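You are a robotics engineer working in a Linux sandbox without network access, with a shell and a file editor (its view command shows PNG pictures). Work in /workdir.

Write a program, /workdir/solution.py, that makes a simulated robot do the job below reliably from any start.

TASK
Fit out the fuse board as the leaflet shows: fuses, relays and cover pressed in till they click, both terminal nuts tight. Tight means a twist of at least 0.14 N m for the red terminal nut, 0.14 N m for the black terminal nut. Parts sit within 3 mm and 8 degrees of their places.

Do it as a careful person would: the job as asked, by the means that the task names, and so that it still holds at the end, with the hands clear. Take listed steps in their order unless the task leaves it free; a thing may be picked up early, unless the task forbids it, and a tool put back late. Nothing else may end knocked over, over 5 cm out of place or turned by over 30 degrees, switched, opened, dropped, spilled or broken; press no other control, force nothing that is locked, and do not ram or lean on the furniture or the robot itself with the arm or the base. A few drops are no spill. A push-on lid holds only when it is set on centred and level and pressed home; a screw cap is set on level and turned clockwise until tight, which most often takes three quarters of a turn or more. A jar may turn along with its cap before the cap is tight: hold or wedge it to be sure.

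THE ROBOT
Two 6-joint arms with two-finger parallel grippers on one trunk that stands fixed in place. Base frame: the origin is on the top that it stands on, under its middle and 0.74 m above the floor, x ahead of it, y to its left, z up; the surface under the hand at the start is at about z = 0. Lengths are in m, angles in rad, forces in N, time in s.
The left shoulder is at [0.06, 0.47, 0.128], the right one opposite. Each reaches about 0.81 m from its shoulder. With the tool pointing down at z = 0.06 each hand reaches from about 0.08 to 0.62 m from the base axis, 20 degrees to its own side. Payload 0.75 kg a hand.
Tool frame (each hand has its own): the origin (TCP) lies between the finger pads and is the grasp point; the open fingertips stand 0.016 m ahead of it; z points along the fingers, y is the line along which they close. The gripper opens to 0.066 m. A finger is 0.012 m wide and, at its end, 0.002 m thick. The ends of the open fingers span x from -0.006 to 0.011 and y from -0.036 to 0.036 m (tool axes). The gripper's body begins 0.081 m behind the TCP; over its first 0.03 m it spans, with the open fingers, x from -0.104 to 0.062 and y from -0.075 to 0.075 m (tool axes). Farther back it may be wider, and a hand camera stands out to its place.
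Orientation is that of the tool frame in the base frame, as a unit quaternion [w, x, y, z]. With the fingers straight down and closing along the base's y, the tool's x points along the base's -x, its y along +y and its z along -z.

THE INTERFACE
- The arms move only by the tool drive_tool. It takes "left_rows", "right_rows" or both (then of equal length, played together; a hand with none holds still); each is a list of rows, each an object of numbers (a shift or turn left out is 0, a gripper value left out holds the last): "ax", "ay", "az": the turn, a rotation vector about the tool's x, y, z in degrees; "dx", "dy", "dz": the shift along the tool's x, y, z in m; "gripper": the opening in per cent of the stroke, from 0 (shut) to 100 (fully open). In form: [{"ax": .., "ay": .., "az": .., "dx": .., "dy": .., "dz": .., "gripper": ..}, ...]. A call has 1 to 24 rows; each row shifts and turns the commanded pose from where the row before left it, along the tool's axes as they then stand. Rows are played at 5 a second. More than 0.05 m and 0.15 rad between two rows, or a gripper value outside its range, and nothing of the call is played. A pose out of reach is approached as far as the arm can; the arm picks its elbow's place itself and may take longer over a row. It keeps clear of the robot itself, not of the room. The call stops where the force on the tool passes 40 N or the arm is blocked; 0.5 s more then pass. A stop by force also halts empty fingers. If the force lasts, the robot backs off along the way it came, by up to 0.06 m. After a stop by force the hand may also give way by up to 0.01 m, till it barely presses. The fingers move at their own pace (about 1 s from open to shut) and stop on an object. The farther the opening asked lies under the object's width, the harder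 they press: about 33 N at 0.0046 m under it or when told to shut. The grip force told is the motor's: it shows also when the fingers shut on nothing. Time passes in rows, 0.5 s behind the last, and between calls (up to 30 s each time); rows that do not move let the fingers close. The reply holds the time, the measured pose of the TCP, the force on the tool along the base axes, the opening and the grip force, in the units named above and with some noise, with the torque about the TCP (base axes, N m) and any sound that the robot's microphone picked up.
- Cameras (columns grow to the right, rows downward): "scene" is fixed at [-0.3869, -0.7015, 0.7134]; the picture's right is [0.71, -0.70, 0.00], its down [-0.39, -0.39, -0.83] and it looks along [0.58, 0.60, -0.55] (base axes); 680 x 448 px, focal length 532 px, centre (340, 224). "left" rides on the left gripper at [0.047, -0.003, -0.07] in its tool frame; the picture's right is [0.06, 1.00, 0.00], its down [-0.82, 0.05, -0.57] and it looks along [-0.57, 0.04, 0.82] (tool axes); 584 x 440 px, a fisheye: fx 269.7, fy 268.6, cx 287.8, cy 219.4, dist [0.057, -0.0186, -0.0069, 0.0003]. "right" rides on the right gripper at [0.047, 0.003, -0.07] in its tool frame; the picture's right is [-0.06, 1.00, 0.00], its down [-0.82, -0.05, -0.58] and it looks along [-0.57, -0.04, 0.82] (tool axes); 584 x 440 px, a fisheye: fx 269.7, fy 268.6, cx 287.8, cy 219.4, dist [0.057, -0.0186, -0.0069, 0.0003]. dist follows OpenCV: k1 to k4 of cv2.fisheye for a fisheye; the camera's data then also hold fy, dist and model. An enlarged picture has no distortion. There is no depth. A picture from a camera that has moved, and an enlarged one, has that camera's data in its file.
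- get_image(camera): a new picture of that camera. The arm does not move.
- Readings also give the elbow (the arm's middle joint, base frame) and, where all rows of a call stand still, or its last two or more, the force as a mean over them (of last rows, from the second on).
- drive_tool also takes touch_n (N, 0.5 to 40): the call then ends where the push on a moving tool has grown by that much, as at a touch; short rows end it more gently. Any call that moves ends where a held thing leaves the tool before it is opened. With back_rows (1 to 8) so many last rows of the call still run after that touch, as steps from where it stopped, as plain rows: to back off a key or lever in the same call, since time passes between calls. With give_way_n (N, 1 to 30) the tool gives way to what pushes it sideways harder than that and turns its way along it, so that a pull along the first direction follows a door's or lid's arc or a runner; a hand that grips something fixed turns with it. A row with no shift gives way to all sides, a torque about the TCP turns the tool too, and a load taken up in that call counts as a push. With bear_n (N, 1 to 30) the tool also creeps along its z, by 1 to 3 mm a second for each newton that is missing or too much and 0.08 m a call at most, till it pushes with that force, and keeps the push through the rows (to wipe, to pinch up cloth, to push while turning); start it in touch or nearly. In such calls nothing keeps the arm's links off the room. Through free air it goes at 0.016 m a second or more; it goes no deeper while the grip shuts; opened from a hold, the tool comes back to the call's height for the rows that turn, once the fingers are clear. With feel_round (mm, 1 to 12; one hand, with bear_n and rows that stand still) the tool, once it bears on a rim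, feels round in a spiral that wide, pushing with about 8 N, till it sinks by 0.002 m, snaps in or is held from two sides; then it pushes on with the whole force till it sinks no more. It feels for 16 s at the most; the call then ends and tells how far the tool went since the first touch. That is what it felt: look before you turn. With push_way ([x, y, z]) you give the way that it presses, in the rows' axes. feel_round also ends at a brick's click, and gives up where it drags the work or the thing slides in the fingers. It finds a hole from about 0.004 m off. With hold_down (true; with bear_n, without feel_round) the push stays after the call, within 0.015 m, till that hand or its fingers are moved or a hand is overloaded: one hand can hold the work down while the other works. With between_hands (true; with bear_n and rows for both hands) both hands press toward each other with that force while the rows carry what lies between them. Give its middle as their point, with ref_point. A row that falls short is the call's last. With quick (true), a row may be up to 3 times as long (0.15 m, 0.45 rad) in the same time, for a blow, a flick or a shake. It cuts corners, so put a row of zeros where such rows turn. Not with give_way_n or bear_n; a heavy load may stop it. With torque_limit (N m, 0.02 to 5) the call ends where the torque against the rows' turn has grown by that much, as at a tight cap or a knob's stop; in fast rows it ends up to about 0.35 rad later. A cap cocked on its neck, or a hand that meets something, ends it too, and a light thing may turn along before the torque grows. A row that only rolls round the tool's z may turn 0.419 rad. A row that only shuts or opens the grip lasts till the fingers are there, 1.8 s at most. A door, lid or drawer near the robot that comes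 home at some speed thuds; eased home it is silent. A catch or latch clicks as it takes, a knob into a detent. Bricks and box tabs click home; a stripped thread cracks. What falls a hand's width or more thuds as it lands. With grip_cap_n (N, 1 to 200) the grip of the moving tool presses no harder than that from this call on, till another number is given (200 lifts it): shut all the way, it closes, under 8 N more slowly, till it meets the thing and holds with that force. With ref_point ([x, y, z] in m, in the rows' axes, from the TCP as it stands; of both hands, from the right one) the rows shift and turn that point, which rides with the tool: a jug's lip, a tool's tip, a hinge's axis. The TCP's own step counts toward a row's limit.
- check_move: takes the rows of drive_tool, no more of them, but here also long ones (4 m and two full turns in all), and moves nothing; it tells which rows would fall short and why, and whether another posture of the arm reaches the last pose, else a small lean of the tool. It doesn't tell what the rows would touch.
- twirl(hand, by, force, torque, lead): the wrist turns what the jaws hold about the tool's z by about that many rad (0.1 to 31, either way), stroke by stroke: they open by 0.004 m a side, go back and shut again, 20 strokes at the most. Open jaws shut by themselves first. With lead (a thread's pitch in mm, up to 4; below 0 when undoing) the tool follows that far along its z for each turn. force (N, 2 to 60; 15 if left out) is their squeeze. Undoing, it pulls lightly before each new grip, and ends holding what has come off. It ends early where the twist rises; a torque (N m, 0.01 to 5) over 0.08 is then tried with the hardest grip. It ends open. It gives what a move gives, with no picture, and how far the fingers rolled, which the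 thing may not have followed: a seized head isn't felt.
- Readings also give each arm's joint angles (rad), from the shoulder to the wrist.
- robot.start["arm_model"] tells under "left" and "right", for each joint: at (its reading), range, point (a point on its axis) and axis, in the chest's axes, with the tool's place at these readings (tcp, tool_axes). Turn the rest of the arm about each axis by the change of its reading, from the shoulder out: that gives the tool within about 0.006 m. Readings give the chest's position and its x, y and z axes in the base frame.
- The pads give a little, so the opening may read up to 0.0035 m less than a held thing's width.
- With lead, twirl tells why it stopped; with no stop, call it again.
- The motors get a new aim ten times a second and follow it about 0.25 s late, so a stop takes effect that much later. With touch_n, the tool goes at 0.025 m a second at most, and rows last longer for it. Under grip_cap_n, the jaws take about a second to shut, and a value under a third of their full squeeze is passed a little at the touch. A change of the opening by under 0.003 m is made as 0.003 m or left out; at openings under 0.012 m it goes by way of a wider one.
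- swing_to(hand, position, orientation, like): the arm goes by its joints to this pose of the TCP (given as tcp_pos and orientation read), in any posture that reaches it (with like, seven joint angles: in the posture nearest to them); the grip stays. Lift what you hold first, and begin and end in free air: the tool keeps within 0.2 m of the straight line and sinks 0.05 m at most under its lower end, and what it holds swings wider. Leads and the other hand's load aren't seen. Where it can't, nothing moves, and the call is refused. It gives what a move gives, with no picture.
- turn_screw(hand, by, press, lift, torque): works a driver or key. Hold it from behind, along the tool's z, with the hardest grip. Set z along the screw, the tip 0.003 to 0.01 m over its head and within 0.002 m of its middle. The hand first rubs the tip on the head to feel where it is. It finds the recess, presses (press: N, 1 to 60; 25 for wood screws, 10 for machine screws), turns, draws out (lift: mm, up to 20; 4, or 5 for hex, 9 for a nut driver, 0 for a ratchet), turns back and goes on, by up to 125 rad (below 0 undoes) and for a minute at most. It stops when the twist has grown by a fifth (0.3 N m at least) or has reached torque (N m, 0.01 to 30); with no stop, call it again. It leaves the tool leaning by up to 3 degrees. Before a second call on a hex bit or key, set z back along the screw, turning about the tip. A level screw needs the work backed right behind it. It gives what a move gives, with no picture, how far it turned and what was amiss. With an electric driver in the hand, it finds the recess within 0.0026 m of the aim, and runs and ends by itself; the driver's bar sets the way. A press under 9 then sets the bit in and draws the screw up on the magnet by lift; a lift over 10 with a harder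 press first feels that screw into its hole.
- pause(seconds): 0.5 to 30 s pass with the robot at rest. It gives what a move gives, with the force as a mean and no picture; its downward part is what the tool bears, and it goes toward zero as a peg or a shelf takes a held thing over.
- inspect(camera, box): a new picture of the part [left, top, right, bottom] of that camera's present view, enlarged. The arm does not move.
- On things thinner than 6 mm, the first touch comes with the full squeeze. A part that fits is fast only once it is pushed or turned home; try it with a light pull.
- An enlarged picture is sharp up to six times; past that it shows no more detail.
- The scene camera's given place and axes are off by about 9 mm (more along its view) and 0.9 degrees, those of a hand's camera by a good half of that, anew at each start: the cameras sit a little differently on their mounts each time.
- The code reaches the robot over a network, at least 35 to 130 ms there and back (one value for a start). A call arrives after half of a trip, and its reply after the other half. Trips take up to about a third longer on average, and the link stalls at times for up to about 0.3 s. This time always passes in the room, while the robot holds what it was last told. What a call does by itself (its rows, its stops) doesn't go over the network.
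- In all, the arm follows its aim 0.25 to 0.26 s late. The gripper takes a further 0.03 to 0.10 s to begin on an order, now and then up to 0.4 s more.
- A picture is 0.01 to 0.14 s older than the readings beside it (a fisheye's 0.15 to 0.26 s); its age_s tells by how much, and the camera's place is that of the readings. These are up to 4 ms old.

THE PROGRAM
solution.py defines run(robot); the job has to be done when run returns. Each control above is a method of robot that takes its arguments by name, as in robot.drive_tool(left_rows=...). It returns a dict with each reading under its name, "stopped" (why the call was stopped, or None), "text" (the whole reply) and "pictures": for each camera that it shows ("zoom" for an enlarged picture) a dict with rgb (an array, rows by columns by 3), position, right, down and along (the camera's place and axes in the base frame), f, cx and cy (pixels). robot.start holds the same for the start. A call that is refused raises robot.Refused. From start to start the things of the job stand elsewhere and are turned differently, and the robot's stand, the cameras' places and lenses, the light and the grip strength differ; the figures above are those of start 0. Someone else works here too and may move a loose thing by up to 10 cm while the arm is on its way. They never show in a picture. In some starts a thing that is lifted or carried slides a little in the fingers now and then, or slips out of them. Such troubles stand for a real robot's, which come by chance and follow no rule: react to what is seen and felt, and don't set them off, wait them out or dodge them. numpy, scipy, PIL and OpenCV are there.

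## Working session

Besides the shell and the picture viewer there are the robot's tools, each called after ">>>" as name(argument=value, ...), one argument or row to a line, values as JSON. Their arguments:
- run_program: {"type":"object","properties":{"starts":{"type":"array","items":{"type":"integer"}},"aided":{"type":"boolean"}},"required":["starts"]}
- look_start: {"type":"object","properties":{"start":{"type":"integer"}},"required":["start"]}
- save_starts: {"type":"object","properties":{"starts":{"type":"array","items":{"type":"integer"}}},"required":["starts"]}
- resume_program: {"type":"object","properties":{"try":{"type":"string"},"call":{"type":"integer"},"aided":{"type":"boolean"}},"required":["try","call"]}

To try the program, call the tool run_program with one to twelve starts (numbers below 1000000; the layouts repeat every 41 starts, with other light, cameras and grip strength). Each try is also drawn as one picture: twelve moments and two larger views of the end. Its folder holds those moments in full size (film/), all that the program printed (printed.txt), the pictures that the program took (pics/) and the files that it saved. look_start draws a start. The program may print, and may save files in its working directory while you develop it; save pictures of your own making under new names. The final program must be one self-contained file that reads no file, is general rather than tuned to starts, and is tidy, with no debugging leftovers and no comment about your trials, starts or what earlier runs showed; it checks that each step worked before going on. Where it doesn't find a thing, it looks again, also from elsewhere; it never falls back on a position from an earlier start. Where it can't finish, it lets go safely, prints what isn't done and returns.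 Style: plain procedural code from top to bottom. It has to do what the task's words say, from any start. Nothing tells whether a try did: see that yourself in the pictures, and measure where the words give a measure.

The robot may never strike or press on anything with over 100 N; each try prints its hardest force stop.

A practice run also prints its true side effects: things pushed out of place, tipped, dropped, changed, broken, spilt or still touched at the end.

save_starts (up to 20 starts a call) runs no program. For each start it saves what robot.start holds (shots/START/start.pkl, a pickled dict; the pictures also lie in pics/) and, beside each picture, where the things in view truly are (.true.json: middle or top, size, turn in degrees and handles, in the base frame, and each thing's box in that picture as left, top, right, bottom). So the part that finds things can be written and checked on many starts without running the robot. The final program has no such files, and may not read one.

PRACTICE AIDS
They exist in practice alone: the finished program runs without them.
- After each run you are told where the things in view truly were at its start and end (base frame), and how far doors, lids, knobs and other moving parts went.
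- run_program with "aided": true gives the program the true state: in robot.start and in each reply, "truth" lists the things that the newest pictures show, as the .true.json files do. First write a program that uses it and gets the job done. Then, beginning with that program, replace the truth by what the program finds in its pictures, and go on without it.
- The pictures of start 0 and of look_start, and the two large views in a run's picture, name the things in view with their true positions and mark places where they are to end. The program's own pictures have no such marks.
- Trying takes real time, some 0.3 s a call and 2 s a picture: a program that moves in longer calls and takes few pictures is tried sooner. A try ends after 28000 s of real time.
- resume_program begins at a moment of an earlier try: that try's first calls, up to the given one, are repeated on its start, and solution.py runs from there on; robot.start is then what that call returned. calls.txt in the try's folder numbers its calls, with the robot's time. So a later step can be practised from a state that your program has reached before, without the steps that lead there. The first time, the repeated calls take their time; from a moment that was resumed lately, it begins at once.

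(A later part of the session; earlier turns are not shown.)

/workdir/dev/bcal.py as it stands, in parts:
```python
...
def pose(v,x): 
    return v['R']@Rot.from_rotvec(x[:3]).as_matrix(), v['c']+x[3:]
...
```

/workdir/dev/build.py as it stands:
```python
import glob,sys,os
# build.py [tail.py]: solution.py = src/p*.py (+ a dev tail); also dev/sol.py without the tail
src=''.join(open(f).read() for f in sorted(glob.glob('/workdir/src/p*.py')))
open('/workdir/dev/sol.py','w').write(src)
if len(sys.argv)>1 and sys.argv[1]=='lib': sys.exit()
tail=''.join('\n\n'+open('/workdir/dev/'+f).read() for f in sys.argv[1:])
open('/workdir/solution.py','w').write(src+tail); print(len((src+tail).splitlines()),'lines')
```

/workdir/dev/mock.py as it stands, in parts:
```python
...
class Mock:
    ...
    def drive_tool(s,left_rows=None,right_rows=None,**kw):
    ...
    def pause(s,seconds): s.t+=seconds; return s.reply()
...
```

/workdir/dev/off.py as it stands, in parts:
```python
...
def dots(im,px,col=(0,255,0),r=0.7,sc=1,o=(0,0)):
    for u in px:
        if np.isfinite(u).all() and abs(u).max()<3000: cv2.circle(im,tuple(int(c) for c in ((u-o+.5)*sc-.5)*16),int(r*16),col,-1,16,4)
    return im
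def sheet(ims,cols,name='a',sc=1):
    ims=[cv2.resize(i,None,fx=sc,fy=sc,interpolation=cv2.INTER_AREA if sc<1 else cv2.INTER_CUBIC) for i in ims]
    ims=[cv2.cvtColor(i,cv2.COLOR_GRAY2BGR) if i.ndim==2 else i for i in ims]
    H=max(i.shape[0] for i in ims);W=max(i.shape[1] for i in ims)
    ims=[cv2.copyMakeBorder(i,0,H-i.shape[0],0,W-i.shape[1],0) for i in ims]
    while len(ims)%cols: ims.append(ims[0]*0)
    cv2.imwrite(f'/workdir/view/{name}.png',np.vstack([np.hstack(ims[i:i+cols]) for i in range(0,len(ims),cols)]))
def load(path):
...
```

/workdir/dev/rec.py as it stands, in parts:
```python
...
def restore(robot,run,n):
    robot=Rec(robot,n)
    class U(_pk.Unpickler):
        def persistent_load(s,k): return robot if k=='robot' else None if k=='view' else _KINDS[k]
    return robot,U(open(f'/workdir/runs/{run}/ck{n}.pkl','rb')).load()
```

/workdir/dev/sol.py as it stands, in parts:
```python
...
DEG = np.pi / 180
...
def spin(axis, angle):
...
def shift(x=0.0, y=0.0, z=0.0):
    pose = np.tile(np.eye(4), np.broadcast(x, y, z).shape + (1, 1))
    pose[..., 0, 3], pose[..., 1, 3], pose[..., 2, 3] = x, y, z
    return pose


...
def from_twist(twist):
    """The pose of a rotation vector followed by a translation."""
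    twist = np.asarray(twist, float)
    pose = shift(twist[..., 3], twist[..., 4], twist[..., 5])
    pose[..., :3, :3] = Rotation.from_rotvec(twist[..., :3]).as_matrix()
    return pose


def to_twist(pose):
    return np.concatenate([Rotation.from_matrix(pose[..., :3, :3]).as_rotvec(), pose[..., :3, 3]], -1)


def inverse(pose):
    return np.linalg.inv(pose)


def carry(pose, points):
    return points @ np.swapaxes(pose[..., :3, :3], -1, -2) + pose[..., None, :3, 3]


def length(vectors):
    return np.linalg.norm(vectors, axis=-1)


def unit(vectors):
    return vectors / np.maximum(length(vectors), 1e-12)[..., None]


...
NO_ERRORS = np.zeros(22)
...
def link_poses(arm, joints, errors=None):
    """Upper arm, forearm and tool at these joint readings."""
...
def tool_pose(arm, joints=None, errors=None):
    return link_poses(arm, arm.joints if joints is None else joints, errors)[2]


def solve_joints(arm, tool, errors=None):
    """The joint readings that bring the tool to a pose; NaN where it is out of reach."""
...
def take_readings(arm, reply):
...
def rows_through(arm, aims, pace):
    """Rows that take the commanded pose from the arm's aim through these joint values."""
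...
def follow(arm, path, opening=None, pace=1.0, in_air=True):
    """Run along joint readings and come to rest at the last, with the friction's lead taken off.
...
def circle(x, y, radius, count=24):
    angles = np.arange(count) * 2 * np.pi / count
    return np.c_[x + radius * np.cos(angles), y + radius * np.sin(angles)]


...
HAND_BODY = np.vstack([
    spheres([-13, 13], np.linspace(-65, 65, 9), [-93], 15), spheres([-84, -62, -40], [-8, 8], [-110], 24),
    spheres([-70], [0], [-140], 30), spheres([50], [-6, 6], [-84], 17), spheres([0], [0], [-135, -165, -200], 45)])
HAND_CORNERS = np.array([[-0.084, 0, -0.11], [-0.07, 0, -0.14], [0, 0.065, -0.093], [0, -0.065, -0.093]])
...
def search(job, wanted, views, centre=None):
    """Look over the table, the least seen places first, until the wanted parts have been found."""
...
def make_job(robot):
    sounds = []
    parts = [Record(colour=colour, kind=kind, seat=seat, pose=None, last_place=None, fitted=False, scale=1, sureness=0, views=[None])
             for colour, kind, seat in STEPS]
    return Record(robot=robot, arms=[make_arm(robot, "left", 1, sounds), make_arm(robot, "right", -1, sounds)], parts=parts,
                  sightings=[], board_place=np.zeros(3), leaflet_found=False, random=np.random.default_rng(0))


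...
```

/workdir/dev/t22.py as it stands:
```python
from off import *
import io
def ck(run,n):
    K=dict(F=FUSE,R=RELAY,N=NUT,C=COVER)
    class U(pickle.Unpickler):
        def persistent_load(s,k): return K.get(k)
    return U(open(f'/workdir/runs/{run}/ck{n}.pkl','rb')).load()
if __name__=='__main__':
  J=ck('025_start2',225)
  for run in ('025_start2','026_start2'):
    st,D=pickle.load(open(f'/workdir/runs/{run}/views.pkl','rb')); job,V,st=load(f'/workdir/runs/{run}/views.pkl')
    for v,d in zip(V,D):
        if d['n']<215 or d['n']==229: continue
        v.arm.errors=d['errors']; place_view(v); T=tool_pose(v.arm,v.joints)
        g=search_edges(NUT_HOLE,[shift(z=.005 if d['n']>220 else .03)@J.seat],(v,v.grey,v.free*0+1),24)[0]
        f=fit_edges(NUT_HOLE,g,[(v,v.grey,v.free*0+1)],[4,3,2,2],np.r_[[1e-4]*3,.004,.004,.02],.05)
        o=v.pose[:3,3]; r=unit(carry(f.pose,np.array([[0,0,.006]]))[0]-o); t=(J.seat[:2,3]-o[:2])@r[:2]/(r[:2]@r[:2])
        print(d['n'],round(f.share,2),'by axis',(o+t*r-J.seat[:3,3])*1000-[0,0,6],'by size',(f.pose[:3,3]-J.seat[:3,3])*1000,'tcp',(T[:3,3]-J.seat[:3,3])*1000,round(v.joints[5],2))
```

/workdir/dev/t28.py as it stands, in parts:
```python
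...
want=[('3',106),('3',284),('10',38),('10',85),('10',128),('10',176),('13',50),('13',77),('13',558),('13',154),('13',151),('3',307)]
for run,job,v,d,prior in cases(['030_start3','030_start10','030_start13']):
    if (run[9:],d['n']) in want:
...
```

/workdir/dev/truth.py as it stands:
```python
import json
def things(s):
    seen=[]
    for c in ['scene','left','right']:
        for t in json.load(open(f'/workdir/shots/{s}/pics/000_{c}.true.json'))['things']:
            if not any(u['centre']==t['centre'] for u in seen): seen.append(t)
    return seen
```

View /workdir/view/a.png

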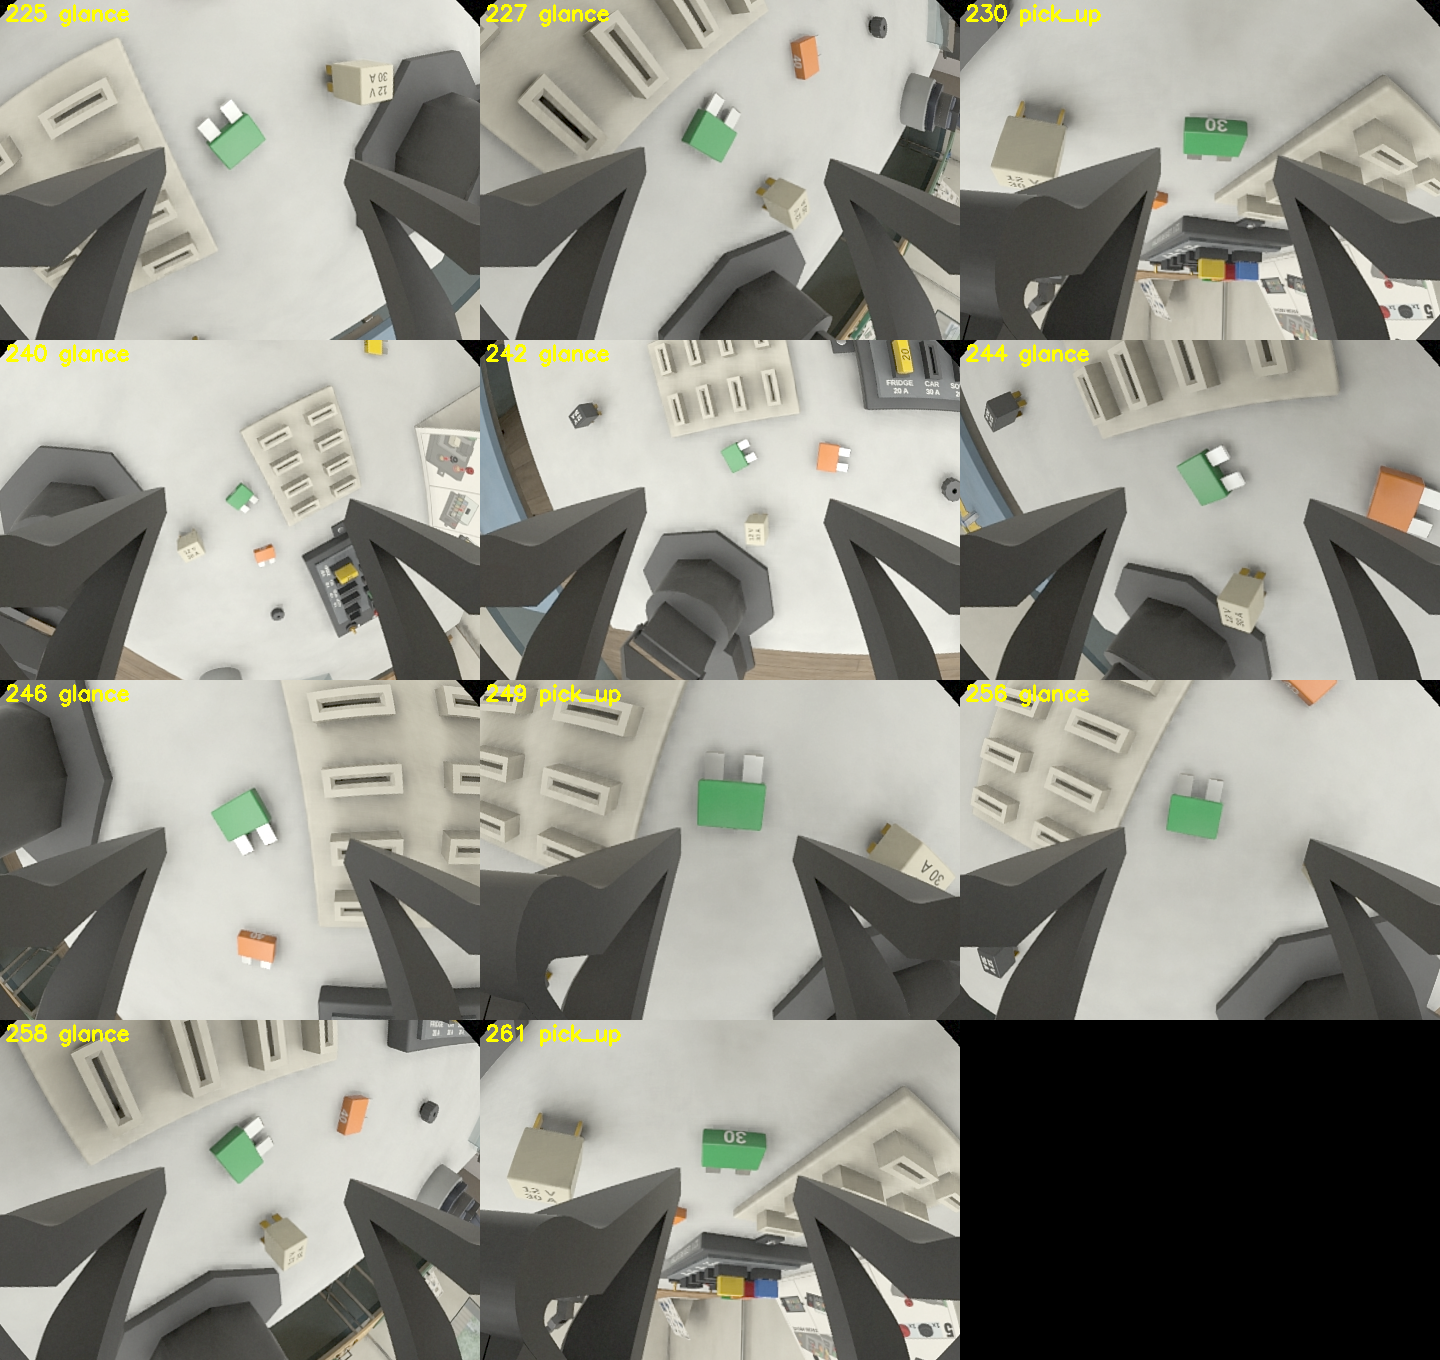

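```bash
cd /workdir/dev; cat > t31.py <<'E'
from t22 import *
for n,g in ((223,[162.48,0,77.5,-15.78,0,12.78]),(238,[0,90.01,0,-14.3,0,9]),(254,[162.48,0,77.5,-16.89,0,9.81])):
    J=ck('030_start3',254); a=J.arms[0]; p=J.parts[5]; G=from_twist(np.array(g)/np.repeat([57.3,1000],3))
    T=p.pose@G; q=solve_joints(a,np.array([T@shift(z=-.035),T@shift(z=-.02),T])); print(q,tool_pose(a,q,NO_ERRORS)[:,:3,3]*1000,T[:3,3]*1000,sep='\n')
    up,fore,tool=link_poses(a,q); c=carry(inverse(fore)@tool,HAND_CORNERS); print('fold',length(c-np.clip(c,[0,0,0],[0,0,.26])).min(1)*1000)
    c=carry(inverse(a.shoulder)@tool,HAND_CORNERS); print('corners',c[-1]*1000)
print(a.errors*1000)
E
python3 t31.py; grep -c . ../runs/030_start3/calls.txt; python3 -c "
import pickle
s=pickle.load(open('/workdir/shots/3/start.pkl','rb'))
for j in s['arm_model']['left']['joints']: print(j)"
```

```text
[[ 0.58 -0.37  2.85 -0.98  0.98  2.43]
 [ 0.5  -0.31  2.86 -1.07  0.9   2.48]
 [ 0.4  -0.22  2.88 -1.21  0.8   2.57]]
[[243.04 424.4   48.75]
 [246.96 416.11  36.98]
 [252.08 405.27  21.13]]
[244.58 400.18  18.48]
fold [94.63 96.74 99.  ]
corners [[166.43 -65.94  27.63]
 [154.8  -37.87  40.78]
 [217.19   7.15 -32.8 ]
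 [ 95.57 -36.3  -47.67]]
[[-0.41 -0.44  2.63  0.    0.82 -2.43]
 [-0.41 -0.38  2.65  0.    0.75 -2.44]
 [-0.4  -0.31  2.68  0.01  0.64 -2.44]]
[[239.49 391.01  51.93]
 [241.49 391.69  37.12]
 [244.17 392.69  17.4 ]]
[246.02 396.61  17.16]
fold [101.41 103.72 106.78]
corners [[144.76   5.92  -5.17]
 [145.75  -7.24  25.19]
 [113.88 -95.   -25.96]
 [235.5  -51.54 -11.09]]
[[ 0.56 -0.38  2.85 -0.99  0.98  2.41]
 [ 0.48 -0.32  2.86 -1.08  0.89  2.46]
 [ 0.38 -0.23  2.88 -1.22  0.8   2.55]]
[[243.85 421.52  50.05]
 [247.78 413.24  38.27]
 [252.91 402.42  22.42]]
[245.43 397.38  19.7 ]
fold [95.07 97.16 99.37]
corners [[167.28 -68.73  28.86]
 [155.65 -40.67  42.01]
 [218.04   4.35 -31.58]
 [ 96.42 -39.09 -46.44]]
[-9.21 -3.5  -6.54 65.25 19.13 56.67  0.07  0.7  -0.16 -3.3  -8.9   1.87  5.79 -8.43  5.81  2.07  2.85  5.61 -0.07  0.13 -2.09 -1.15]
612Traceback (most recent call last):
  File "<string>", line 4, in <module>
    for j in s['arm_model']['left']['joints']: print(j)
             ~~~~~~~~~~~~~~~~~~~~~~^^^^^^^^^^
KeyError: 'joints'
```

```bash
cd /workdir/dev; python3 -c "
import pickle
s=pickle.load(open('/workdir/shots/3/start.pkl','rb'))
print(s['arm_model']['left'])"; grep -h "short\|reach\|itself" ../runs/0[23]*/log.txt | cut -c1-50,150-500 | head
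```

```text
{'at': [0.27297, -0.27629, 0.0, 1.54741, -0.00122, 1.88443, 0.27105], 'range': [[-3.05433, 3.05433], [-1.81514, 1.22173], [0.0, 0.0], [0.03491, 3.10669], [-3.05433, 3.05433], [-1.8326, 2.19911], [-3.05433, 3.05433]], 'point': [[0.06, 0.47, -0.048], [0.06, 0.47, 0.0], [0.06, 0.47, 0.0], [0.0363, 0.4766, 0.3049], [0.2203, 0.4251, 0.364], [0.3124, 0.3994, 0.3935], [0.311, 0.3999, 0.2888]], 'axis': [[0.0, 0.0, -1.0], [0.2696, 0.963, 0.0], [0.0, 0.0, 0.0], [0.2696, 0.963, 0.0], [-0.92, 0.2575, -0.2953], [0.2692, 0.9631, 0.0012], [0.0129, -0.0048, 0.9999]], 'slides': [False, False, False, False, False, False, False], 'tcp': [0.3098, 0.4003, 0.1938], 'tool_axes': [[-0.9999, 0.0006, 0.0121], [0.0007, 1.0, 0.0048], [-0.0121, 0.0048, -0.9999]]}
```

```bash
cd /workdir/dev; cat > x40.py <<'E'
def run(robot):
    R,job=restore(robot,'030_start3',223); a=job.arms[0]; a.robot=robot; take_readings(a,robot.start) if 'left_tcp_pos' in robot.start else 0
    r=robot.pause(seconds=.5); take_readings(a,r); a.aim=a.joints
    goal=np.array([0.4,-0.22,2.88,-1.21,0.8,2.57])
    rows=rows_through(a,list(np.linspace(a.joints,goal,6)[1:]),1)
    print(robot.check_move(left_rows=rows)['text'])
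    r=robot.drive_tool(left_rows=rows); print({k:v for k,v in r.items() if k!='pictures' and not k.startswith(('right','chest'))})
E
python3 build.py rec.py x40.py; python3 - <<'E'
import sys; sys.path.insert(0,'/workdir/dev')
from truth import things
import numpy as np
r=sorted((round(min(np.hypot(t['centre'][0]-.06,abs(t['centre'][1])-.47),9),3),s,t['name']) for s in range(40) for t in things(s))
print(r[:25])
E
```

```text
1717 lines
[(np.float64(0.121), 23, 'black terminal nut'), (np.float64(0.129), 35, 'red terminal nut'), (np.float64(0.138), 36, 'black terminal nut'), (np.float64(0.138), 38, 'red terminal nut'), (np.float64(0.141), 30, 'red terminal nut'), (np.float64(0.143), 16, 'green fuse'), (np.float64(0.146), 31, 'yellow fuse'), (np.float64(0.15), 3, 'cream relay'), (np.float64(0.152), 8, 'black terminal nut'), (np.float64(0.157), 18, 'red fuse'), (np.float64(0.158), 29, 'red terminal nut'), (np.float64(0.158), 29, 'yellow fuse'), (np.float64(0.16), 14, 'red fuse'), (np.float64(0.163), 28, 'black relay'), (np.float64(0.167), 27, 'green fuse'), (np.float64(0.168), 21, 'orange fuse'), (np.float64(0.17), 26, 'black terminal nut'), (np.float64(0.174), 4, 'black terminal nut'), (np.float64(0.176), 9, 'black terminal nut'), (np.float64(0.178), 10, 'black relay'), (np.float64(0.178), 26, 'orange fuse'), (np.float64(0.179), 5, 'cream relay'), (np.float64(0.179), 19, 'blue fuse'), (np.float64(0.181), 10, 'blue fuse'), (np.float64(0.184), 13, 'orange fuse')]
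```

>>> resume_program(
  try="030_start3",
  call=230,
)

```text
start 3: the program ran to its end; ended at 502 s after 3 calls; force stops 0; side effects: none; picture: runs/031_start3/film.png
truly, at the start (base frame, m): blue fuse middle [0.134, 0.153, 0.005], turned -48.0 degrees; red fuse middle [0.467, 0.369, 0.005], turned -85.0 degrees; orange fuse middle [0.477, 0.187, 0.005], turned 149.0 degrees; green fuse middle [0.254, 0.377, 0.005], turned -71.0 degrees; yellow fuse middle [0.486, 0.256, 0.005], turned -20.0 degrees; green fuse middle [0.252, 0.023, 0.005], turned -177.0 degrees; yellow fuse middle [0.492, 0.482, 0.005], turned -23.0 degrees; orange fuse middle [0.24, 0.276, 0.005], turned 77.0 degrees; black relay middle [0.355, 0.566, 0.018], turned 106.0 degrees; cream relay middle [0.17, 0.368, 0.018], turned -6.0 degrees; red terminal nut middle [0.446, -0.086, 0.008], turned 75.0 degrees; black terminal nut middle [0.205, 0.143, 0.008], turned 133.0 degrees; fuse cover middle [0.103, -0.266, 0.033], turned 149.0 degrees
truly, at the end (base frame, m): blue fuse middle [0.384, 0.207, 0.044], turned -91.0 degrees; red fuse middle [0.384, 0.173, 0.043], turned 90.0 degrees; orange fuse middle [0.384, 0.14, 0.043], turned -90.0 degrees; green fuse middle [0.254, 0.377, 0.005], turned -71.0 degrees; yellow fuse middle [0.336, 0.207, 0.044], turned -89.0 degrees; green fuse middle [0.384, 0.107, 0.043], turned -90.0 degrees; yellow fuse middle [0.492, 0.482, 0.005], turned -23.0 degrees; orange fuse middle [0.24, 0.276, 0.005], turned 77.0 degrees; black relay middle [0.355, 0.566, 0.018], turned 106.0 degrees; cream relay middle [0.17, 0.368, 0.018], turned -6.0 degrees; red terminal nut middle [0.446, -0.086, 0.008], turned 75.0 degrees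; black terminal nut middle [0.205, 0.143, 0.008], turned 133.0 degrees; fuse cover middle [0.103, -0.266, 0.033], turned 149.0 degrees
left hand would fall short: row 3, 4, 5 (row 3: the arm would meet the robot's body; short by 0.008 m and 0.017 rad; no clear posture reaches the last pose from here; it does with the tool turned by [-0.07, 0.175, -0.175] rad about the base axes)
{'stopped': None, 'text': "t: 502.2\nleft_tcp_pos: [0.2537, 0.4152, 0.0446]\nleft_orientation: [0.313, 0.496, 0.789, -0.183]\nleft_wrist_force: [1.8, 0.9, 4.3]\nleft_wrist_torque: [-0.13, 0.09, -0.15]\nleft_grip_width: 0.0406\nleft_gripper_force: 0.1\nleft_joint angles: [-0.459, -0.302, 0.0, 2.803, 1.004, 0.929, -2.332]\nleft_elbow: [0.031, 0.456, 0.4321]\nleft hand out of reach, approached as far as the arm can: row 3 (row 3: the arm would meet the robot's body; short by 0.007 m and 0.017 rad)\nright_tcp_pos: [0.2681, -0.4468, 0.3894]\nright_orientation: [0.313, -0.055, 0.948, 0.022]\nright_wrist_force: [-1.0, 0.6, 0.2]\nright_wrist_torque: [-0.01, 0.01, 0.03]\nright_grip_width: 0.0659\nright_gripper_force: 0.0\nright_joint angles: [0.091, -0.754, 0.0, 1.754, 0.021, 1.504, -0.019]\nright_elbow: [-0.1012, -0.4849, 0.3882]\nleft joints allow a turn about the tool's z of: [0.0, -1.745]\nchest position: [0.0001, 0.0001, 0.128]\nchest axes: [[1.0, 0.0, 0.0], [0.0, 1.0, 0.0], [0.0, 0.0, 1.0]]", 't': 502.2, 'left_tcp_pos': [0.2537, 0.4152, 0.0446], 'left_orientation': [0.313, 0.496, 0.789, -0.183], 'left_wrist_force': [1.8, 0.9, 4.3], 'left_wrist_torque': [-0.13, 0.09, -0.15], 'left_grip_width': 0.0406, 'left_gripper_force': 0.1, 'left_joint angles': [-0.459, -0.302, 0.0, 2.803, 1.004, 0.929, -2.332], 'left_elbow': [0.031, 0.456, 0.4321], 'left hand out of reach, approached as far as the arm can': "row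 3 (row 3: the arm would meet the robot's body; short by 0.007 m and 0.017 rad)", "left joints allow a turn about the tool's z of": [0.0, -1.745]}
```

```bash
cd /workdir/dev; cat > x41.py <<'E'
def run(robot):
    import re,pickle
    job=make_job(robot); a=job.arms[0]; rng=np.random.default_rng(1); out=[]
    job.fixtures={}
    q0=np.array([-.6,-.3,1.8,0,1.4,0]); follow(job.arms[1],[job.arms[1].rest]); follow(a,[q0]); 
    while len(out)<260:
        b=rng.uniform(-110,30)*DEG; z=rng.choice([.02,.03,.06,.15,.25]); d=rng.uniform(0,6.28); lean=rng.choice([0,0,15,30,45,55])*DEG
        R=spin(Z,d)@spin(Y,lean)@spin(Z,rng.uniform(0,6.28))@spin(Y,np.pi)
        rs=np.linspace(.30,.03,19); T=shift(.06+rs*np.cos(b),.47+rs*np.sin(b),z)@R
        q=solve_joints(a,T); ok=np.isfinite(q).all(1)&(np.abs(q[:,[0,3,5]])<3).all(1)&(q[:,2]<3.08)&(q[:,4]<2.15)&(q[:,4]>.15)&(q[:,1]>-1.75)
        ok[1:]&=np.abs(np.diff(q,axis=0)).max(1)<.5
        n=len(ok) if ok.all() else ok.argmin()
        if n<6: continue
        Q=np.vstack([np.linspace(a.aim,q[0],6),q[1:n]]); P=tool_pose(a,Q); S=to_twist(inverse(P[:-1])@P[1:])
        rows=[dict(zip(("ax","ay","az","dx","dy","dz"),map(float,np.r_[s[:3]/DEG,s[3:]]))) for s in S]
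        try: t=robot.check_move(left_rows=rows)['text']
        except robot.Refused as e: t='refused '+str(e)
        out.append((Q[1:],t))
    pickle.dump(out,open('self.pkl','wb'))
E
python3 build.py rec.py x41.py
```

```text
1729 lines
```

>>> run_program(
  starts=[3],
)

```text
start 3: the program ran to its end; ended at 32 s after 262 calls; force stops 0; side effects: none; picture: runs/032_start3/film.png
truly, at the start (base frame, m): blue fuse middle [0.134, 0.153, 0.005], turned -48.0 degrees; red fuse middle [0.467, 0.369, 0.005], turned -85.0 degrees; orange fuse middle [0.477, 0.187, 0.005], turned 149.0 degrees; green fuse middle [0.254, 0.377, 0.005], turned -71.0 degrees; yellow fuse middle [0.486, 0.256, 0.005], turned -20.0 degrees; green fuse middle [0.252, 0.023, 0.005], turned -177.0 degrees; yellow fuse middle [0.492, 0.482, 0.005], turned -23.0 degrees; orange fuse middle [0.24, 0.276, 0.005], turned 77.0 degrees; black relay middle [0.355, 0.566, 0.018], turned 106.0 degrees; cream relay middle [0.17, 0.368, 0.018], turned -6.0 degrees; red terminal nut middle [0.446, -0.086, 0.008], turned 75.0 degrees; black terminal nut middle [0.205, 0.143, 0.008], turned 133.0 degrees; fuse cover middle [0.103, -0.266, 0.033], turned 149.0 degrees
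truly, at the end (base frame, m): blue fuse middle [0.134, 0.153, 0.005], turned -48.0 degrees; red fuse middle [0.467, 0.369, 0.005], turned -85.0 degrees; orange fuse middle [0.477, 0.187, 0.005], turned 149.0 degrees; green fuse middle [0.254, 0.377, 0.005], turned -71.0 degrees; yellow fuse middle [0.486, 0.256, 0.005], turned -20.0 degrees; green fuse middle [0.252, 0.023, 0.005], turned -177.0 degrees; yellow fuse middle [0.492, 0.482, 0.005], turned -23.0 degrees; orange fuse middle [0.24, 0.276, 0.005], turned 77.0 degrees; black relay middle [0.355, 0.566, 0.018], turned 106.0 degrees; cream relay middle [0.17, 0.368, 0.018], turned -6.0 degrees; red terminal nut middle [0.446, -0.086, 0.008], turned 75.0 degrees; black terminal nut middle [0.205, 0.143, 0.008], turned 133.0 degrees; fuse cover middle [0.103, -0.266, 0.033], turned 149.0 degrees; leaflet middle [0.639, 0.151, 0.133], turned -85.0 degrees
```

```bash
cd /workdir/dev; cat > t32.py <<'E'
from off import *
import re,collections
out=pickle.load(open('../runs/032_start3/self.pkl','rb'))
st=pickle.load(open('/workdir/shots/3/start.pkl','rb')); job=make_job(Record(start=st)); a=job.arms[0]
why=collections.Counter(); good=[];bad=[]
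for Q,t in out:
    m=re.search(r'\(row (\d+): ([^;]*);',t); why[m.group(2) if m else t[:40]]+=1
    k=int(m.group(1))-1 if m else len(Q)
    good+=list(Q[4:k])
    if m and k>4: bad.append((Q[k],m.group(2),float(re.search(r'short by ([\d.]+)',t).group(1)),Q[k-1]))
print(why,len(good),len(bad))
def feats(q):
    up,fore,tool=link_poses(a,q); H=carry(tool,HAND_BODY[:,:3]); r=HAND_BODY[:,3]
    c=carry(inverse(fore)@tool,HAND_CORNERS); fold=length(c-np.clip(c,[0,0,0],[0,0,.26])).min(1)
    p=carry(inverse(a.shoulder),H); base=(length(p-np.clip(p,[0,0,-.128],[0,0,0]))-r).min(1)
    p=carry(inverse(up),H); upper=(length(p-np.clip(p,[0,0,0],[0,0,.306]))-r).min(1)
    return np.c_[fold*1000,base*1000,upper*1000,q[:,2],q[:,4],q[:,3],q[:,5]]
if __name__=='__main__':
  G=feats(np.array(good)); B=feats(np.array([b[0] for b in bad]))
  for f,b in sorted(zip(B,bad),key=lambda x:-min(x[0][1],x[0][2]))[:40]: print(f,b[1][-14:],b[2])
  print(np.percentile(G,[0,1,5,20],axis=0))
E
python3 t32.py
```

```text
Counter({"the arm would meet the robot's body": 204, 'every row is in reach': 56}) 3077 200
[ 84.16 163.07 144.19   2.31   1.48   0.03  -2.24] e robot's body 0.004
[123.37 145.76 136.77   2.39   1.39   0.11   0.68] e robot's body 0.016
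[ 89.17 155.53 133.73   2.32   1.51   0.11  -2.03] e robot's body 0.01
[119.09 143.41 132.45   2.39   1.36  -0.03  -0.97] e robot's body 0.013
[107.6  161.72 131.32   2.3    1.62   0.06   1.14] e robot's body 0.017
[128.61 133.21 128.41   2.46   1.37   0.39   0.07] e robot's body 0.016
[113.18 146.82 127.7    2.35   1.48  -0.21  -1.15] e robot's body 0.017
[123.55 125.99 123.64   2.47   1.19  -0.13  -0.87] e robot's body 0.004
[104.57 138.92 120.17   2.38   1.5    0.15   1.48] e robot's body 0.007
[126.97 127.73 118.82   2.42   1.46   0.04   0.16] e robot's body 0.015
[114.53 137.82 117.97   2.38   1.56   0.3    0.93] e robot's body 0.015
[128.39 117.86 117.81   2.52   1.38   0.48   0.12] e robot's body 0.009
[126.4  126.09 115.48   2.46   1.51   0.4   -0.09] e robot's body 0.016
[ 77.79 113.83 117.55   2.52   1.32   0.61  -2.83] e robot's body 0.005
[ 89.69 114.22 112.33   2.52   1.22  -0.12   2.35] e robot's body 0.011
[123.62 113.37 110.88   2.5    1.32   0.53   0.75] e robot's body 0.012
[111.15 118.45 110.7    2.49   1.36   0.51   1.34] e robot's body 0.006
[ 91.26 122.02 110.36   2.45   1.49   0.47  -1.97] e robot's body 0.004
[127.45 109.18 109.94   2.56   1.31   0.59  -0.44] e robot's body 0.012
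[127.53 106.88 107.3    2.56   1.15  -0.23  -0.61] e robot's body 0.015
[127.91 105.99 106.59   2.57   1.14  -0.24  -0.58] e robot's body 0.016
[111.99 108.46 105.84   2.51   1.18  -0.06   1.45] e robot's body 0.018
[111.99 105.1  112.65   2.62   1.25  -0.92  -1.4 ] e robot's body 0.006
[131.01 105.04 120.26   2.73   1.02  -0.93   0.3 ] e robot's body 0.005
[119.02 104.85 113.38   2.68   1.03   0.88   1.23] e robot's body 0.012
[128.93 104.53 105.01   2.56   1.18  -0.     0.44] e robot's body 0.011
[125.02 106.8  103.33   2.52   1.38  -0.47  -0.57] e robot's body 0.004
[125.83 102.87 102.22   2.58   1.21   0.05   0.69] e robot's body 0.017
[119.45 101.01 127.76   2.68   1.07   1.14   1.18] e robot's body 0.017
[93.07 99.33 96.71  2.54  1.34 -0.33 -2.06] e robot's body 0.012
[118.5   96.61  96.52   2.59   1.05   0.03  -1.24] e robot's body 0.011
[126.6   96.45  97.45   2.71   0.8    0.    -0.87] e robot's body 0.009
[102.64  96.36  96.36   2.69   0.85   0.    -2.28] e robot's body 0.008
[115.38  96.3   96.54   2.64   0.92   0.27  -1.5 ] e robot's body 0.006
[101.41  97.33  96.28   2.57   1.14   0.24  -1.93] e robot's body 0.018
[108.14 108.5   95.82   2.53   1.43   0.33  -1.4 ] e robot's body 0.013
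[118.29  95.71  97.35   2.77   0.22   0.86   2.28] e robot's body 0.017
[128.86  95.23  96.99   2.67   0.88   0.31   0.65] e robot's body 0.008
[95.31 97.17 94.94  2.56  1.22 -0.06  2.1 ] e robot's body 0.016
[90.91 93.46 96.25  2.79  0.97  1.02 -2.95] e robot's body 0.005
[[ 23.96  37.51  37.29   1.44   0.17  -2.5   -3.  ]
 [ 39.71  63.65  58.71   1.66   0.34  -1.41  -2.93]
 [ 55.93  89.04  80.15   1.81   0.68  -0.75  -2.72]
 [ 82.76 121.52 115.51   2.06   0.85  -0.18  -1.86]]
```

```bash
cd /workdir/dev; cat > t33.py <<'E'
from t32 import *
G=np.array(good); B=np.array([b[0] for b in bad])
def pts(q):
    up,fore,tool=link_poses(a,q); return tool[:,:3,3],(tool@shift(z=-.2))[:,:3,3],fore[:,:3,3],(tool@shift(z=-.1))[:,:3,3]
ims=[]
for k in range(4):
  for mode in (0,1):
    im=np.full((400,400,3),255,np.uint8)
    for Q,col,r in((G,(0,190,0),1),(B,(0,0,255),2)):
        p=pts(Q)[k]-[.06,.47,0]
        u=np.c_[200-p[:,1]*700,270-p[:,0]*700] if mode==0 else np.c_[20+np.hypot(p[:,0],p[:,1])*900,390-p[:,2]*900]
        dots(im,u,col,r)
    cv2.circle(im,(200,270) if mode==0 else (20,390-115),4,(0,0,0),-1); cv2.putText(im,['tcp','wrist','elbow','mid'][k],(5,20),0,.7,(0,0,0),2); ims.append(im)
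sheet(ims,4,sc=.9)
E
python3 t33.py
```

```text
Counter({"the arm would meet the robot's body": 204, 'every row is in reach': 56}) 3077 200
```

View /workdir/view/a.png

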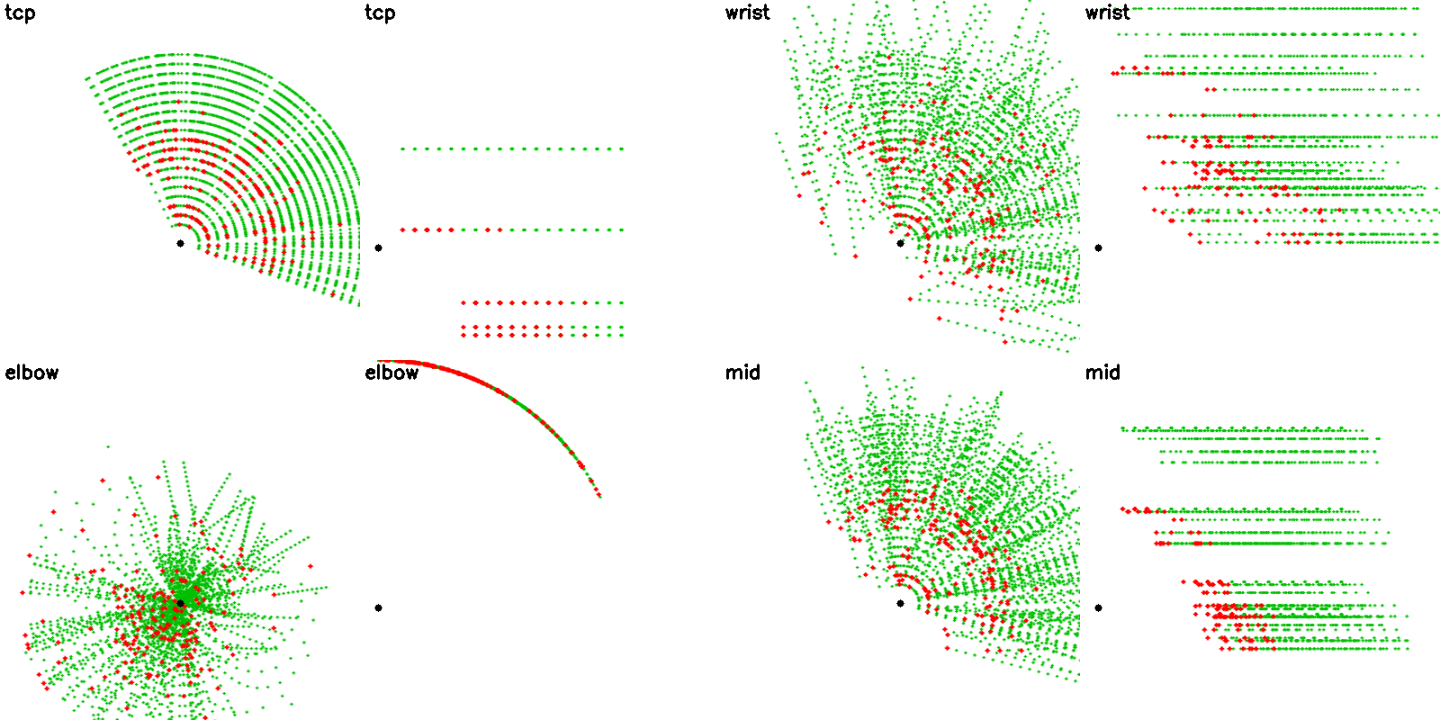

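```bash
cd /workdir/dev; cat > t34.py <<'E'
from t32 import *
from scipy.optimize import least_squares
T=tool_pose(a,np.array([b[0] for b in bad])); T0=tool_pose(a,np.array([b[3] for b in bad])); d=np.array([b[2] for b in bad])
T[:,:3,3]+=unit((T0-T)[:,:3,3])*d[:,None]; T[:,:2,3]-=[.06,.47]
if __name__=='__main__':
  v=T[:,2,2]<-.99
  r=np.hypot(T[:,0,3],T[:,1,3]); b=np.arctan2(T[:,1,3],T[:,0,3])/DEG; roll=(np.arctan2(T[:,1,0],T[:,0,0])/DEG-b+180)%360-180
  for i in sorted(np.flatnonzero(v),key=lambda i:(round(T[i,2,3],2)>.07,roll[i])): print('z %.0f roll %.0f bearing %.0f r %.0f'%(T[i,2,3]*1000,roll[i],b[i],r[i]*1000),end=' | ')
E
python3 t34.py
```

```text
Counter({"the arm would meet the robot's body": 204, 'every row is in reach': 56}) 3077 200
z 20 roll -177 bearing -68 r 138 | z 60 roll -174 bearing -104 r 120 | z 30 roll -170 bearing -18 r 137 | z 20 roll -164 bearing -37 r 146 | z 30 roll -160 bearing -2 r 153 | z 20 roll -158 bearing -104 r 143 | z 20 roll -150 bearing -70 r 160 | z 30 roll -145 bearing -75 r 161 | z 20 roll -144 bearing 3 r 168 | z 20 roll -134 bearing -100 r 165 | z 20 roll -130 bearing -62 r 174 | z 30 roll -121 bearing -100 r 176 | z 30 roll -118 bearing -38 r 180 | z 60 roll -108 bearing -100 r 166 | z 20 roll -91 bearing 29 r 177 | z 60 roll -87 bearing -10 r 161 | z 60 roll -83 bearing -104 r 166 | z 20 roll -83 bearing -40 r 178 | z 20 roll -76 bearing 17 r 179 | z 20 roll -75 bearing -8 r 170 | z 60 roll -74 bearing -54 r 164 | z 60 roll -72 bearing -48 r 167 | z 30 roll -60 bearing 15 r 177 | z 30 roll -60 bearing 23 r 180 | z 30 roll -50 bearing -13 r 173 | z 30 roll -47 bearing -24 r 174 | z 20 roll -42 bearing -33 r 172 | z 60 roll -32 bearing -23 r 149 | z 20 roll -30 bearing -40 r 155 | z 20 roll -26 bearing 5 r 154 | z 60 roll -22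 bearing -37 r 136 | z 60 roll -20 bearing 2 r 137 | z 20 roll -18 bearing -75 r 151 | z 60 roll -16 bearing -32 r 133 | z 20 roll -13 bearing 12 r 153 | z 30 roll -10 bearing -49 r 141 | z 30 roll 38 bearing -58 r 167 | z 60 roll 41 bearing -52 r 156 | z 60 roll 44 bearing 7 r 160 | z 20 roll 45 bearing -2 r 169 | z 20 roll 53 bearing -78 r 165 | z 20 roll 59 bearing -76 r 166 | z 30 roll 60 bearing 10 r 176 | z 60 roll 71 bearing -42 r 168 | z 30 roll 78 bearing -18 r 177 | z 30 roll 84 bearing -83 r 170 | z 30 roll 85 bearing -50 r 171 | z 30 roll 85 bearing -40 r 174 | z 20 roll 97 bearing 21 r 178 | z 30 roll 103 bearing -95 r 172 | z 30 roll 104 bearing -76 r 166 | z 60 roll 121 bearing -55 r 159 | z 60 roll 124 bearing -59 r 154 | z 60 roll 126 bearing -59 r 154 | z 60 roll 153 bearing 7 r 141 | z 30 roll 154 bearing -107 r 156 | z 30 roll 164 bearing -35 r 145 | z 60 roll 165 bearing -43 r 127 | z 60 roll 168 bearing 24 r 127 | z 30 roll 170 bearing 6 r 140 | z 30 roll 172 bearing -86 r 141 | z 30 roll 178 bearing -40 r 129 | z 150 roll -170 bearing -57 r 52 | z 150 roll -166 bearing -0 r 52 | z 150 roll -166 bearing 6 r 51 | z 150 roll -160 bearing 10 r 53 | z 150 roll -160 bearing -94 r 58 | z 150 roll -100 bearing -25 r 63 | z 150 roll -77 bearing -63 r 61 | z 150 roll -63 bearing -75 r 58 | z 150 roll -17 bearing -29 r 37 | z 150 roll 21 bearing -108 r 55 | z 150 roll 32 bearing -74 r 58 | z 150 roll 55 bearing -23 r 58 | z 150 roll 95 bearing -38 r 62 | z 150 roll 100 bearing 10 r 64 | z 150 roll 103 bearing 17 r 64 | z 150 roll 106 bearing -35 r 62 | z 150 roll 131 bearing -60 r 59 | z 150 roll 137 bearing -78 r 56 | z 150 roll 141 bearing -10 r 54 | z 150 roll 177 bearing 3 r 44 | 
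```

```bash
cd /workdir/dev; cat > t35.py <<'E'
from t34 import *
def dist(P,h):
    W=carry(T,P); return length(W-np.clip(W,[0,0,-1],[0,0,h]))
def groups(p):
    h,Rr,yr,zr,Rf,yf,zf,Rt,yt,zt,Rw,zw=p
    rail=np.c_[np.zeros(9),np.linspace(-yr,yr,9),np.full(9,zr)]
    return np.stack([dist(rail,h).min(1)-Rr,dist(np.array([[0,yf,zf],[0,-yf,zf]]),h).min(1)-Rf,dist(np.array([[0,yt,zt],[0,-yt,zt]]),h).min(1)-Rt,dist(np.array([[0,0,zw],[0,0,-.2]]),h).min(1)-Rw],1)
best=None; rng=np.random.default_rng(0)
for k in range(20):
    p0=np.array([.07,.13,.05,-.09,.12,.045,-.04,.11,.035,.005,.13,-.13])+rng.normal(0,.008,12)
    r=least_squares(lambda p:groups(p).min(1)*1000,p0,loss='soft_l1',x_scale=.01)
    if best is None or r.cost<best.cost: best=r
g=groups(best.x); print(best.x*1000,np.bincount(g.argmin(1)),np.percentile(g.min(1)*1000,[0,2,10,50,90,98,100]))
for i in np.argsort(-np.abs(g.min(1)))[:10]: print(g[i]*1000,T[i,:3,3]*1000,T[i,:3,2],bad[i][0])
E
python3 t35.py
```

```text
Counter({"the arm would meet the robot's body": 204, 'every row is in reach': 56}) 3077 200
[  36.36  159.22   31.83  -84.77  131.44   29.35   -7.53  146.35   35.97  -46.87  166.31 -121.48] [33 70 87 10] [-15.17 -12.89  -7.15   0.17   8.62  23.17  64.39]
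[ 78.28 137.45 105.4   64.39] [ -86.14 -258.     20.  ] [-0.06 -0.5  -0.87] [-2.02 -0.27  2.77  0.86  0.22  2.28]
[ 68.76 128.99  95.5   55.1 ] [  31.38 -262.13   60.  ] [-0.26 -0.66 -0.71] [-0.98 -0.36  2.79 -1.32  0.64 -1.6 ]
[44.28 97.07 64.64 47.97] [230.31  74.29  20.  ] [ 0.2   0.8  -0.57] [-0.48  0.13  2.68  1.14  1.07  1.18]
[43.14 75.24 53.27 53.57] [ 166.76 -137.29   60.  ] [-0.23 -0.79 -0.57] [ 0.11 -0.03  2.62 -0.92  1.25 -1.4 ]
[41.98 22.76 29.52 64.3 ] [100.3  -18.53 150.  ] [-0.12 -0.81 -0.57] [ 0.91 -0.42  2.56 -0.43  1.87  2.05]
[21.54 58.68 32.5  38.32] [  33.49 -204.27   20.  ] [ 0.69 -0.15 -0.71] [-2.15 -0.01  2.68  0.88  1.03  1.23]
[21.06 89.07 48.23 25.16] [ 171.83 -166.12   60.  ] [ 0.37 -0.6  -0.71] [-0.4  -0.61  2.94 -1.3   0.44 -0.95]
[22.94 30.12 18.82 51.91] [ -11.92 -138.49  150.  ] [ 0.38 -0.59 -0.71] [-2.97 -0.92  2.71  0.72  1.68  0.89]
[ 65.33  18.42  40.21 101.11] [137.49  64.82  60.  ] [-0.79 -0.22 -0.57] [0.35 0.18 2.3  0.06 1.62 1.14]
[38.74 15.9  23.66 66.35] [ 99.54  -9.61 150.  ] [-0.1  -0.81 -0.57] [ 0.95 -0.4   2.55 -0.42  1.87  2.29]
```

```bash
cd /workdir/dev; cat > t36.py <<'E'
from t34 import *
Qb=solve_joints(a,shift(.06,.47)@T); okk=np.isfinite(Qb).all(1); Qb=Qb[okk]
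Gq=np.array(good)
def pts(Q):
    up,fore,tool=link_poses(a,Q); S=shift(-.06,-.47); return S@up,S@fore,S@tool
def dist(T,P,h):
    W=carry(T,P); return length(W-np.clip(W,[0,0,-1],[0,0,h]))
def groups(p,L):
    up,F,T=L
    h,Rr,yr,zr,Rf,yf,zf,Rt,yt,zt,h2,Rw,zw,Rx=p
    rail=np.c_[np.zeros(9),np.linspace(-yr,yr,9),np.full(9,zr)]
    return np.stack([dist(T,rail,h).min(1)-Rr,dist(T,np.array([[0,yf,zf],[0,-yf,zf]]),h).min(1)-Rf,dist(T,np.array([[0,yt,zt],[0,-yt,zt]]),h).min(1)-Rt,
       dist(T,np.array([[0,0,zw],[0,0,-.2]]),h2).min(1)-Rw,dist(F,np.array([[0,0,.2],[0,0,.3]]),h2).min(1)-Rx],1)
L=pts(Qb); LG=pts(Gq)
if __name__=='__main__':
  # is it a turning box? print boundary in the waist frame
  best=None; rng=np.random.default_rng(0)
  for k in range(30):
    p0=np.array([.05,.15,.04,-.09,.13,.03,-.01,.14,.035,-.05,.1,.14,-.15,.14])+rng.normal(0,.012,14)
    r=least_squares(lambda p:groups(p,L).min(1)*1000,p0,loss='soft_l1',f_scale=4,x_scale=.01)
    if best is None or r.cost<best.cost: best=r
  g=groups(best.x,L); print(best.x*1000,np.bincount(g.argmin(1)),np.percentile(g.min(1)*1000,[0,2,10,50,90,98,100]))
  for i in np.argsort(-np.abs(g.min(1)))[:14]: print(g[i]*1000,L[2][i,:3,3]*1000,L[2][i,:3,2],Qb[i])
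  g=groups(best.x,LG).min(1); print(np.sort(g)[:30]*1000)
E
python3 t36.py
```

```text
Counter({"the arm would meet the robot's body": 204, 'every row is in reach': 56}) 3077 200
[  41.78  155.57   34.19  -78.36  133.22   34.79  -15.16   71.41   39.52  -53.57 -415.08  531.02  -91.26  141.31] [87 94  0 19] [-16.41 -15.12  -6.72   0.1    8.09  20.75  47.73]
[ 72.31 122.54 166.34  47.73 494.17] [  31.38 -262.13   60.  ] [-0.26 -0.66 -0.71] [-1.01 -0.32  2.77 -1.34  0.62 -1.6 ]
[ 43.1   69.23 125.21  32.64 485.98] [ 166.76 -137.29   60.  ] [-0.23 -0.79 -0.57] [ 0.09 -0.02  2.6  -0.94  1.24 -1.41]
[ 82.62 132.53 177.69  31.19 491.73] [ -86.14 -258.     20.  ] [-0.06 -0.5  -0.87] [-2.01 -0.21  2.71  0.86  0.21  2.29]
[ 23.77  79.48 116.71  36.9  484.47] [ 171.83 -166.12   60.  ] [ 0.37 -0.6  -0.71] [-0.44 -0.54  2.91 -1.4   0.4  -0.87]
[ 60.    20.69 118.84  42.79 527.16] [137.49  64.82  60.  ] [-0.79 -0.22 -0.57] [0.35 0.22 2.23 0.07 1.64 1.15]
[ 36.31  20.11 104.06  98.79 564.49] [100.3  -18.53 150.  ] [-0.12 -0.81 -0.57] [ 0.86 -0.4   2.55 -0.47  1.84  2.01]
[ 17.5   22.02  89.4  105.93 570.98] [ -11.92 -138.49  150.  ] [ 0.38 -0.59 -0.71] [-2.92 -0.92  2.71  0.73  1.65  0.92]
[ 18.    59.57 107.79  17.14 488.04] [  85.55 -181.88   30.  ] [ 0.01 -0.5  -0.87] [-0.77 -0.49  2.87 -0.8   0.51  1.1 ]
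[  0.06 -16.41  64.58  92.15 555.04] [ 28.74 -73.59 150.  ] [-0.58 -0.58 -0.57] [ 0.28 -0.56  2.65 -0.43  1.92  1.22]
[  8.48 -15.87  70.04  23.45 520.07] [  18.51 -134.73   30.  ] [-0.17  0.47 -0.87] [-1.35 -0.07  2.5  -0.06  1.23  2.1 ]
[  4.42  -8.38  73.99 -15.67 460.29] [ 67.87 -95.3   20.  ] [-0.82 -0.08 -0.57] [-0.33  0.21  2.51 -0.36  1.35 -2.08]
[ 41.62  15.33 107.08 109.37 587.81] [ 29.32 -78.72 150.  ] [-0.7  -0.09 -0.71] [-0.34 -0.5   2.51 -0.34  1.84 -1.48]
[  8.49 -15.3   71.21 102.98 577.01] [ 69.91 -17.24 150.  ] [ 0.13 -0.7  -0.71] [ 1.22 -0.72  2.64 -0.39  1.91 -1.97]
[ 48.75  15.13 112.99 112.04 594.23] [ 72.8  -13.29 150.  ] [-0.62 -0.33 -0.71] [ 0.26 -0.4   2.45 -0.17  1.87 -1.08]
[-16.85 -14.76 -14.48 -13.7  -11.58 -10.    -9.55  -9.54  -9.5   -9.4   -9.09  -8.04  -7.64  -7.61  -7.22  -7.19  -7.03  -6.96  -6.84  -6.65  -6.48  -6.31  -6.26  -5.87  -5.79  -5.79  -5.77  -5.6
  -5.55  -5.39]
```

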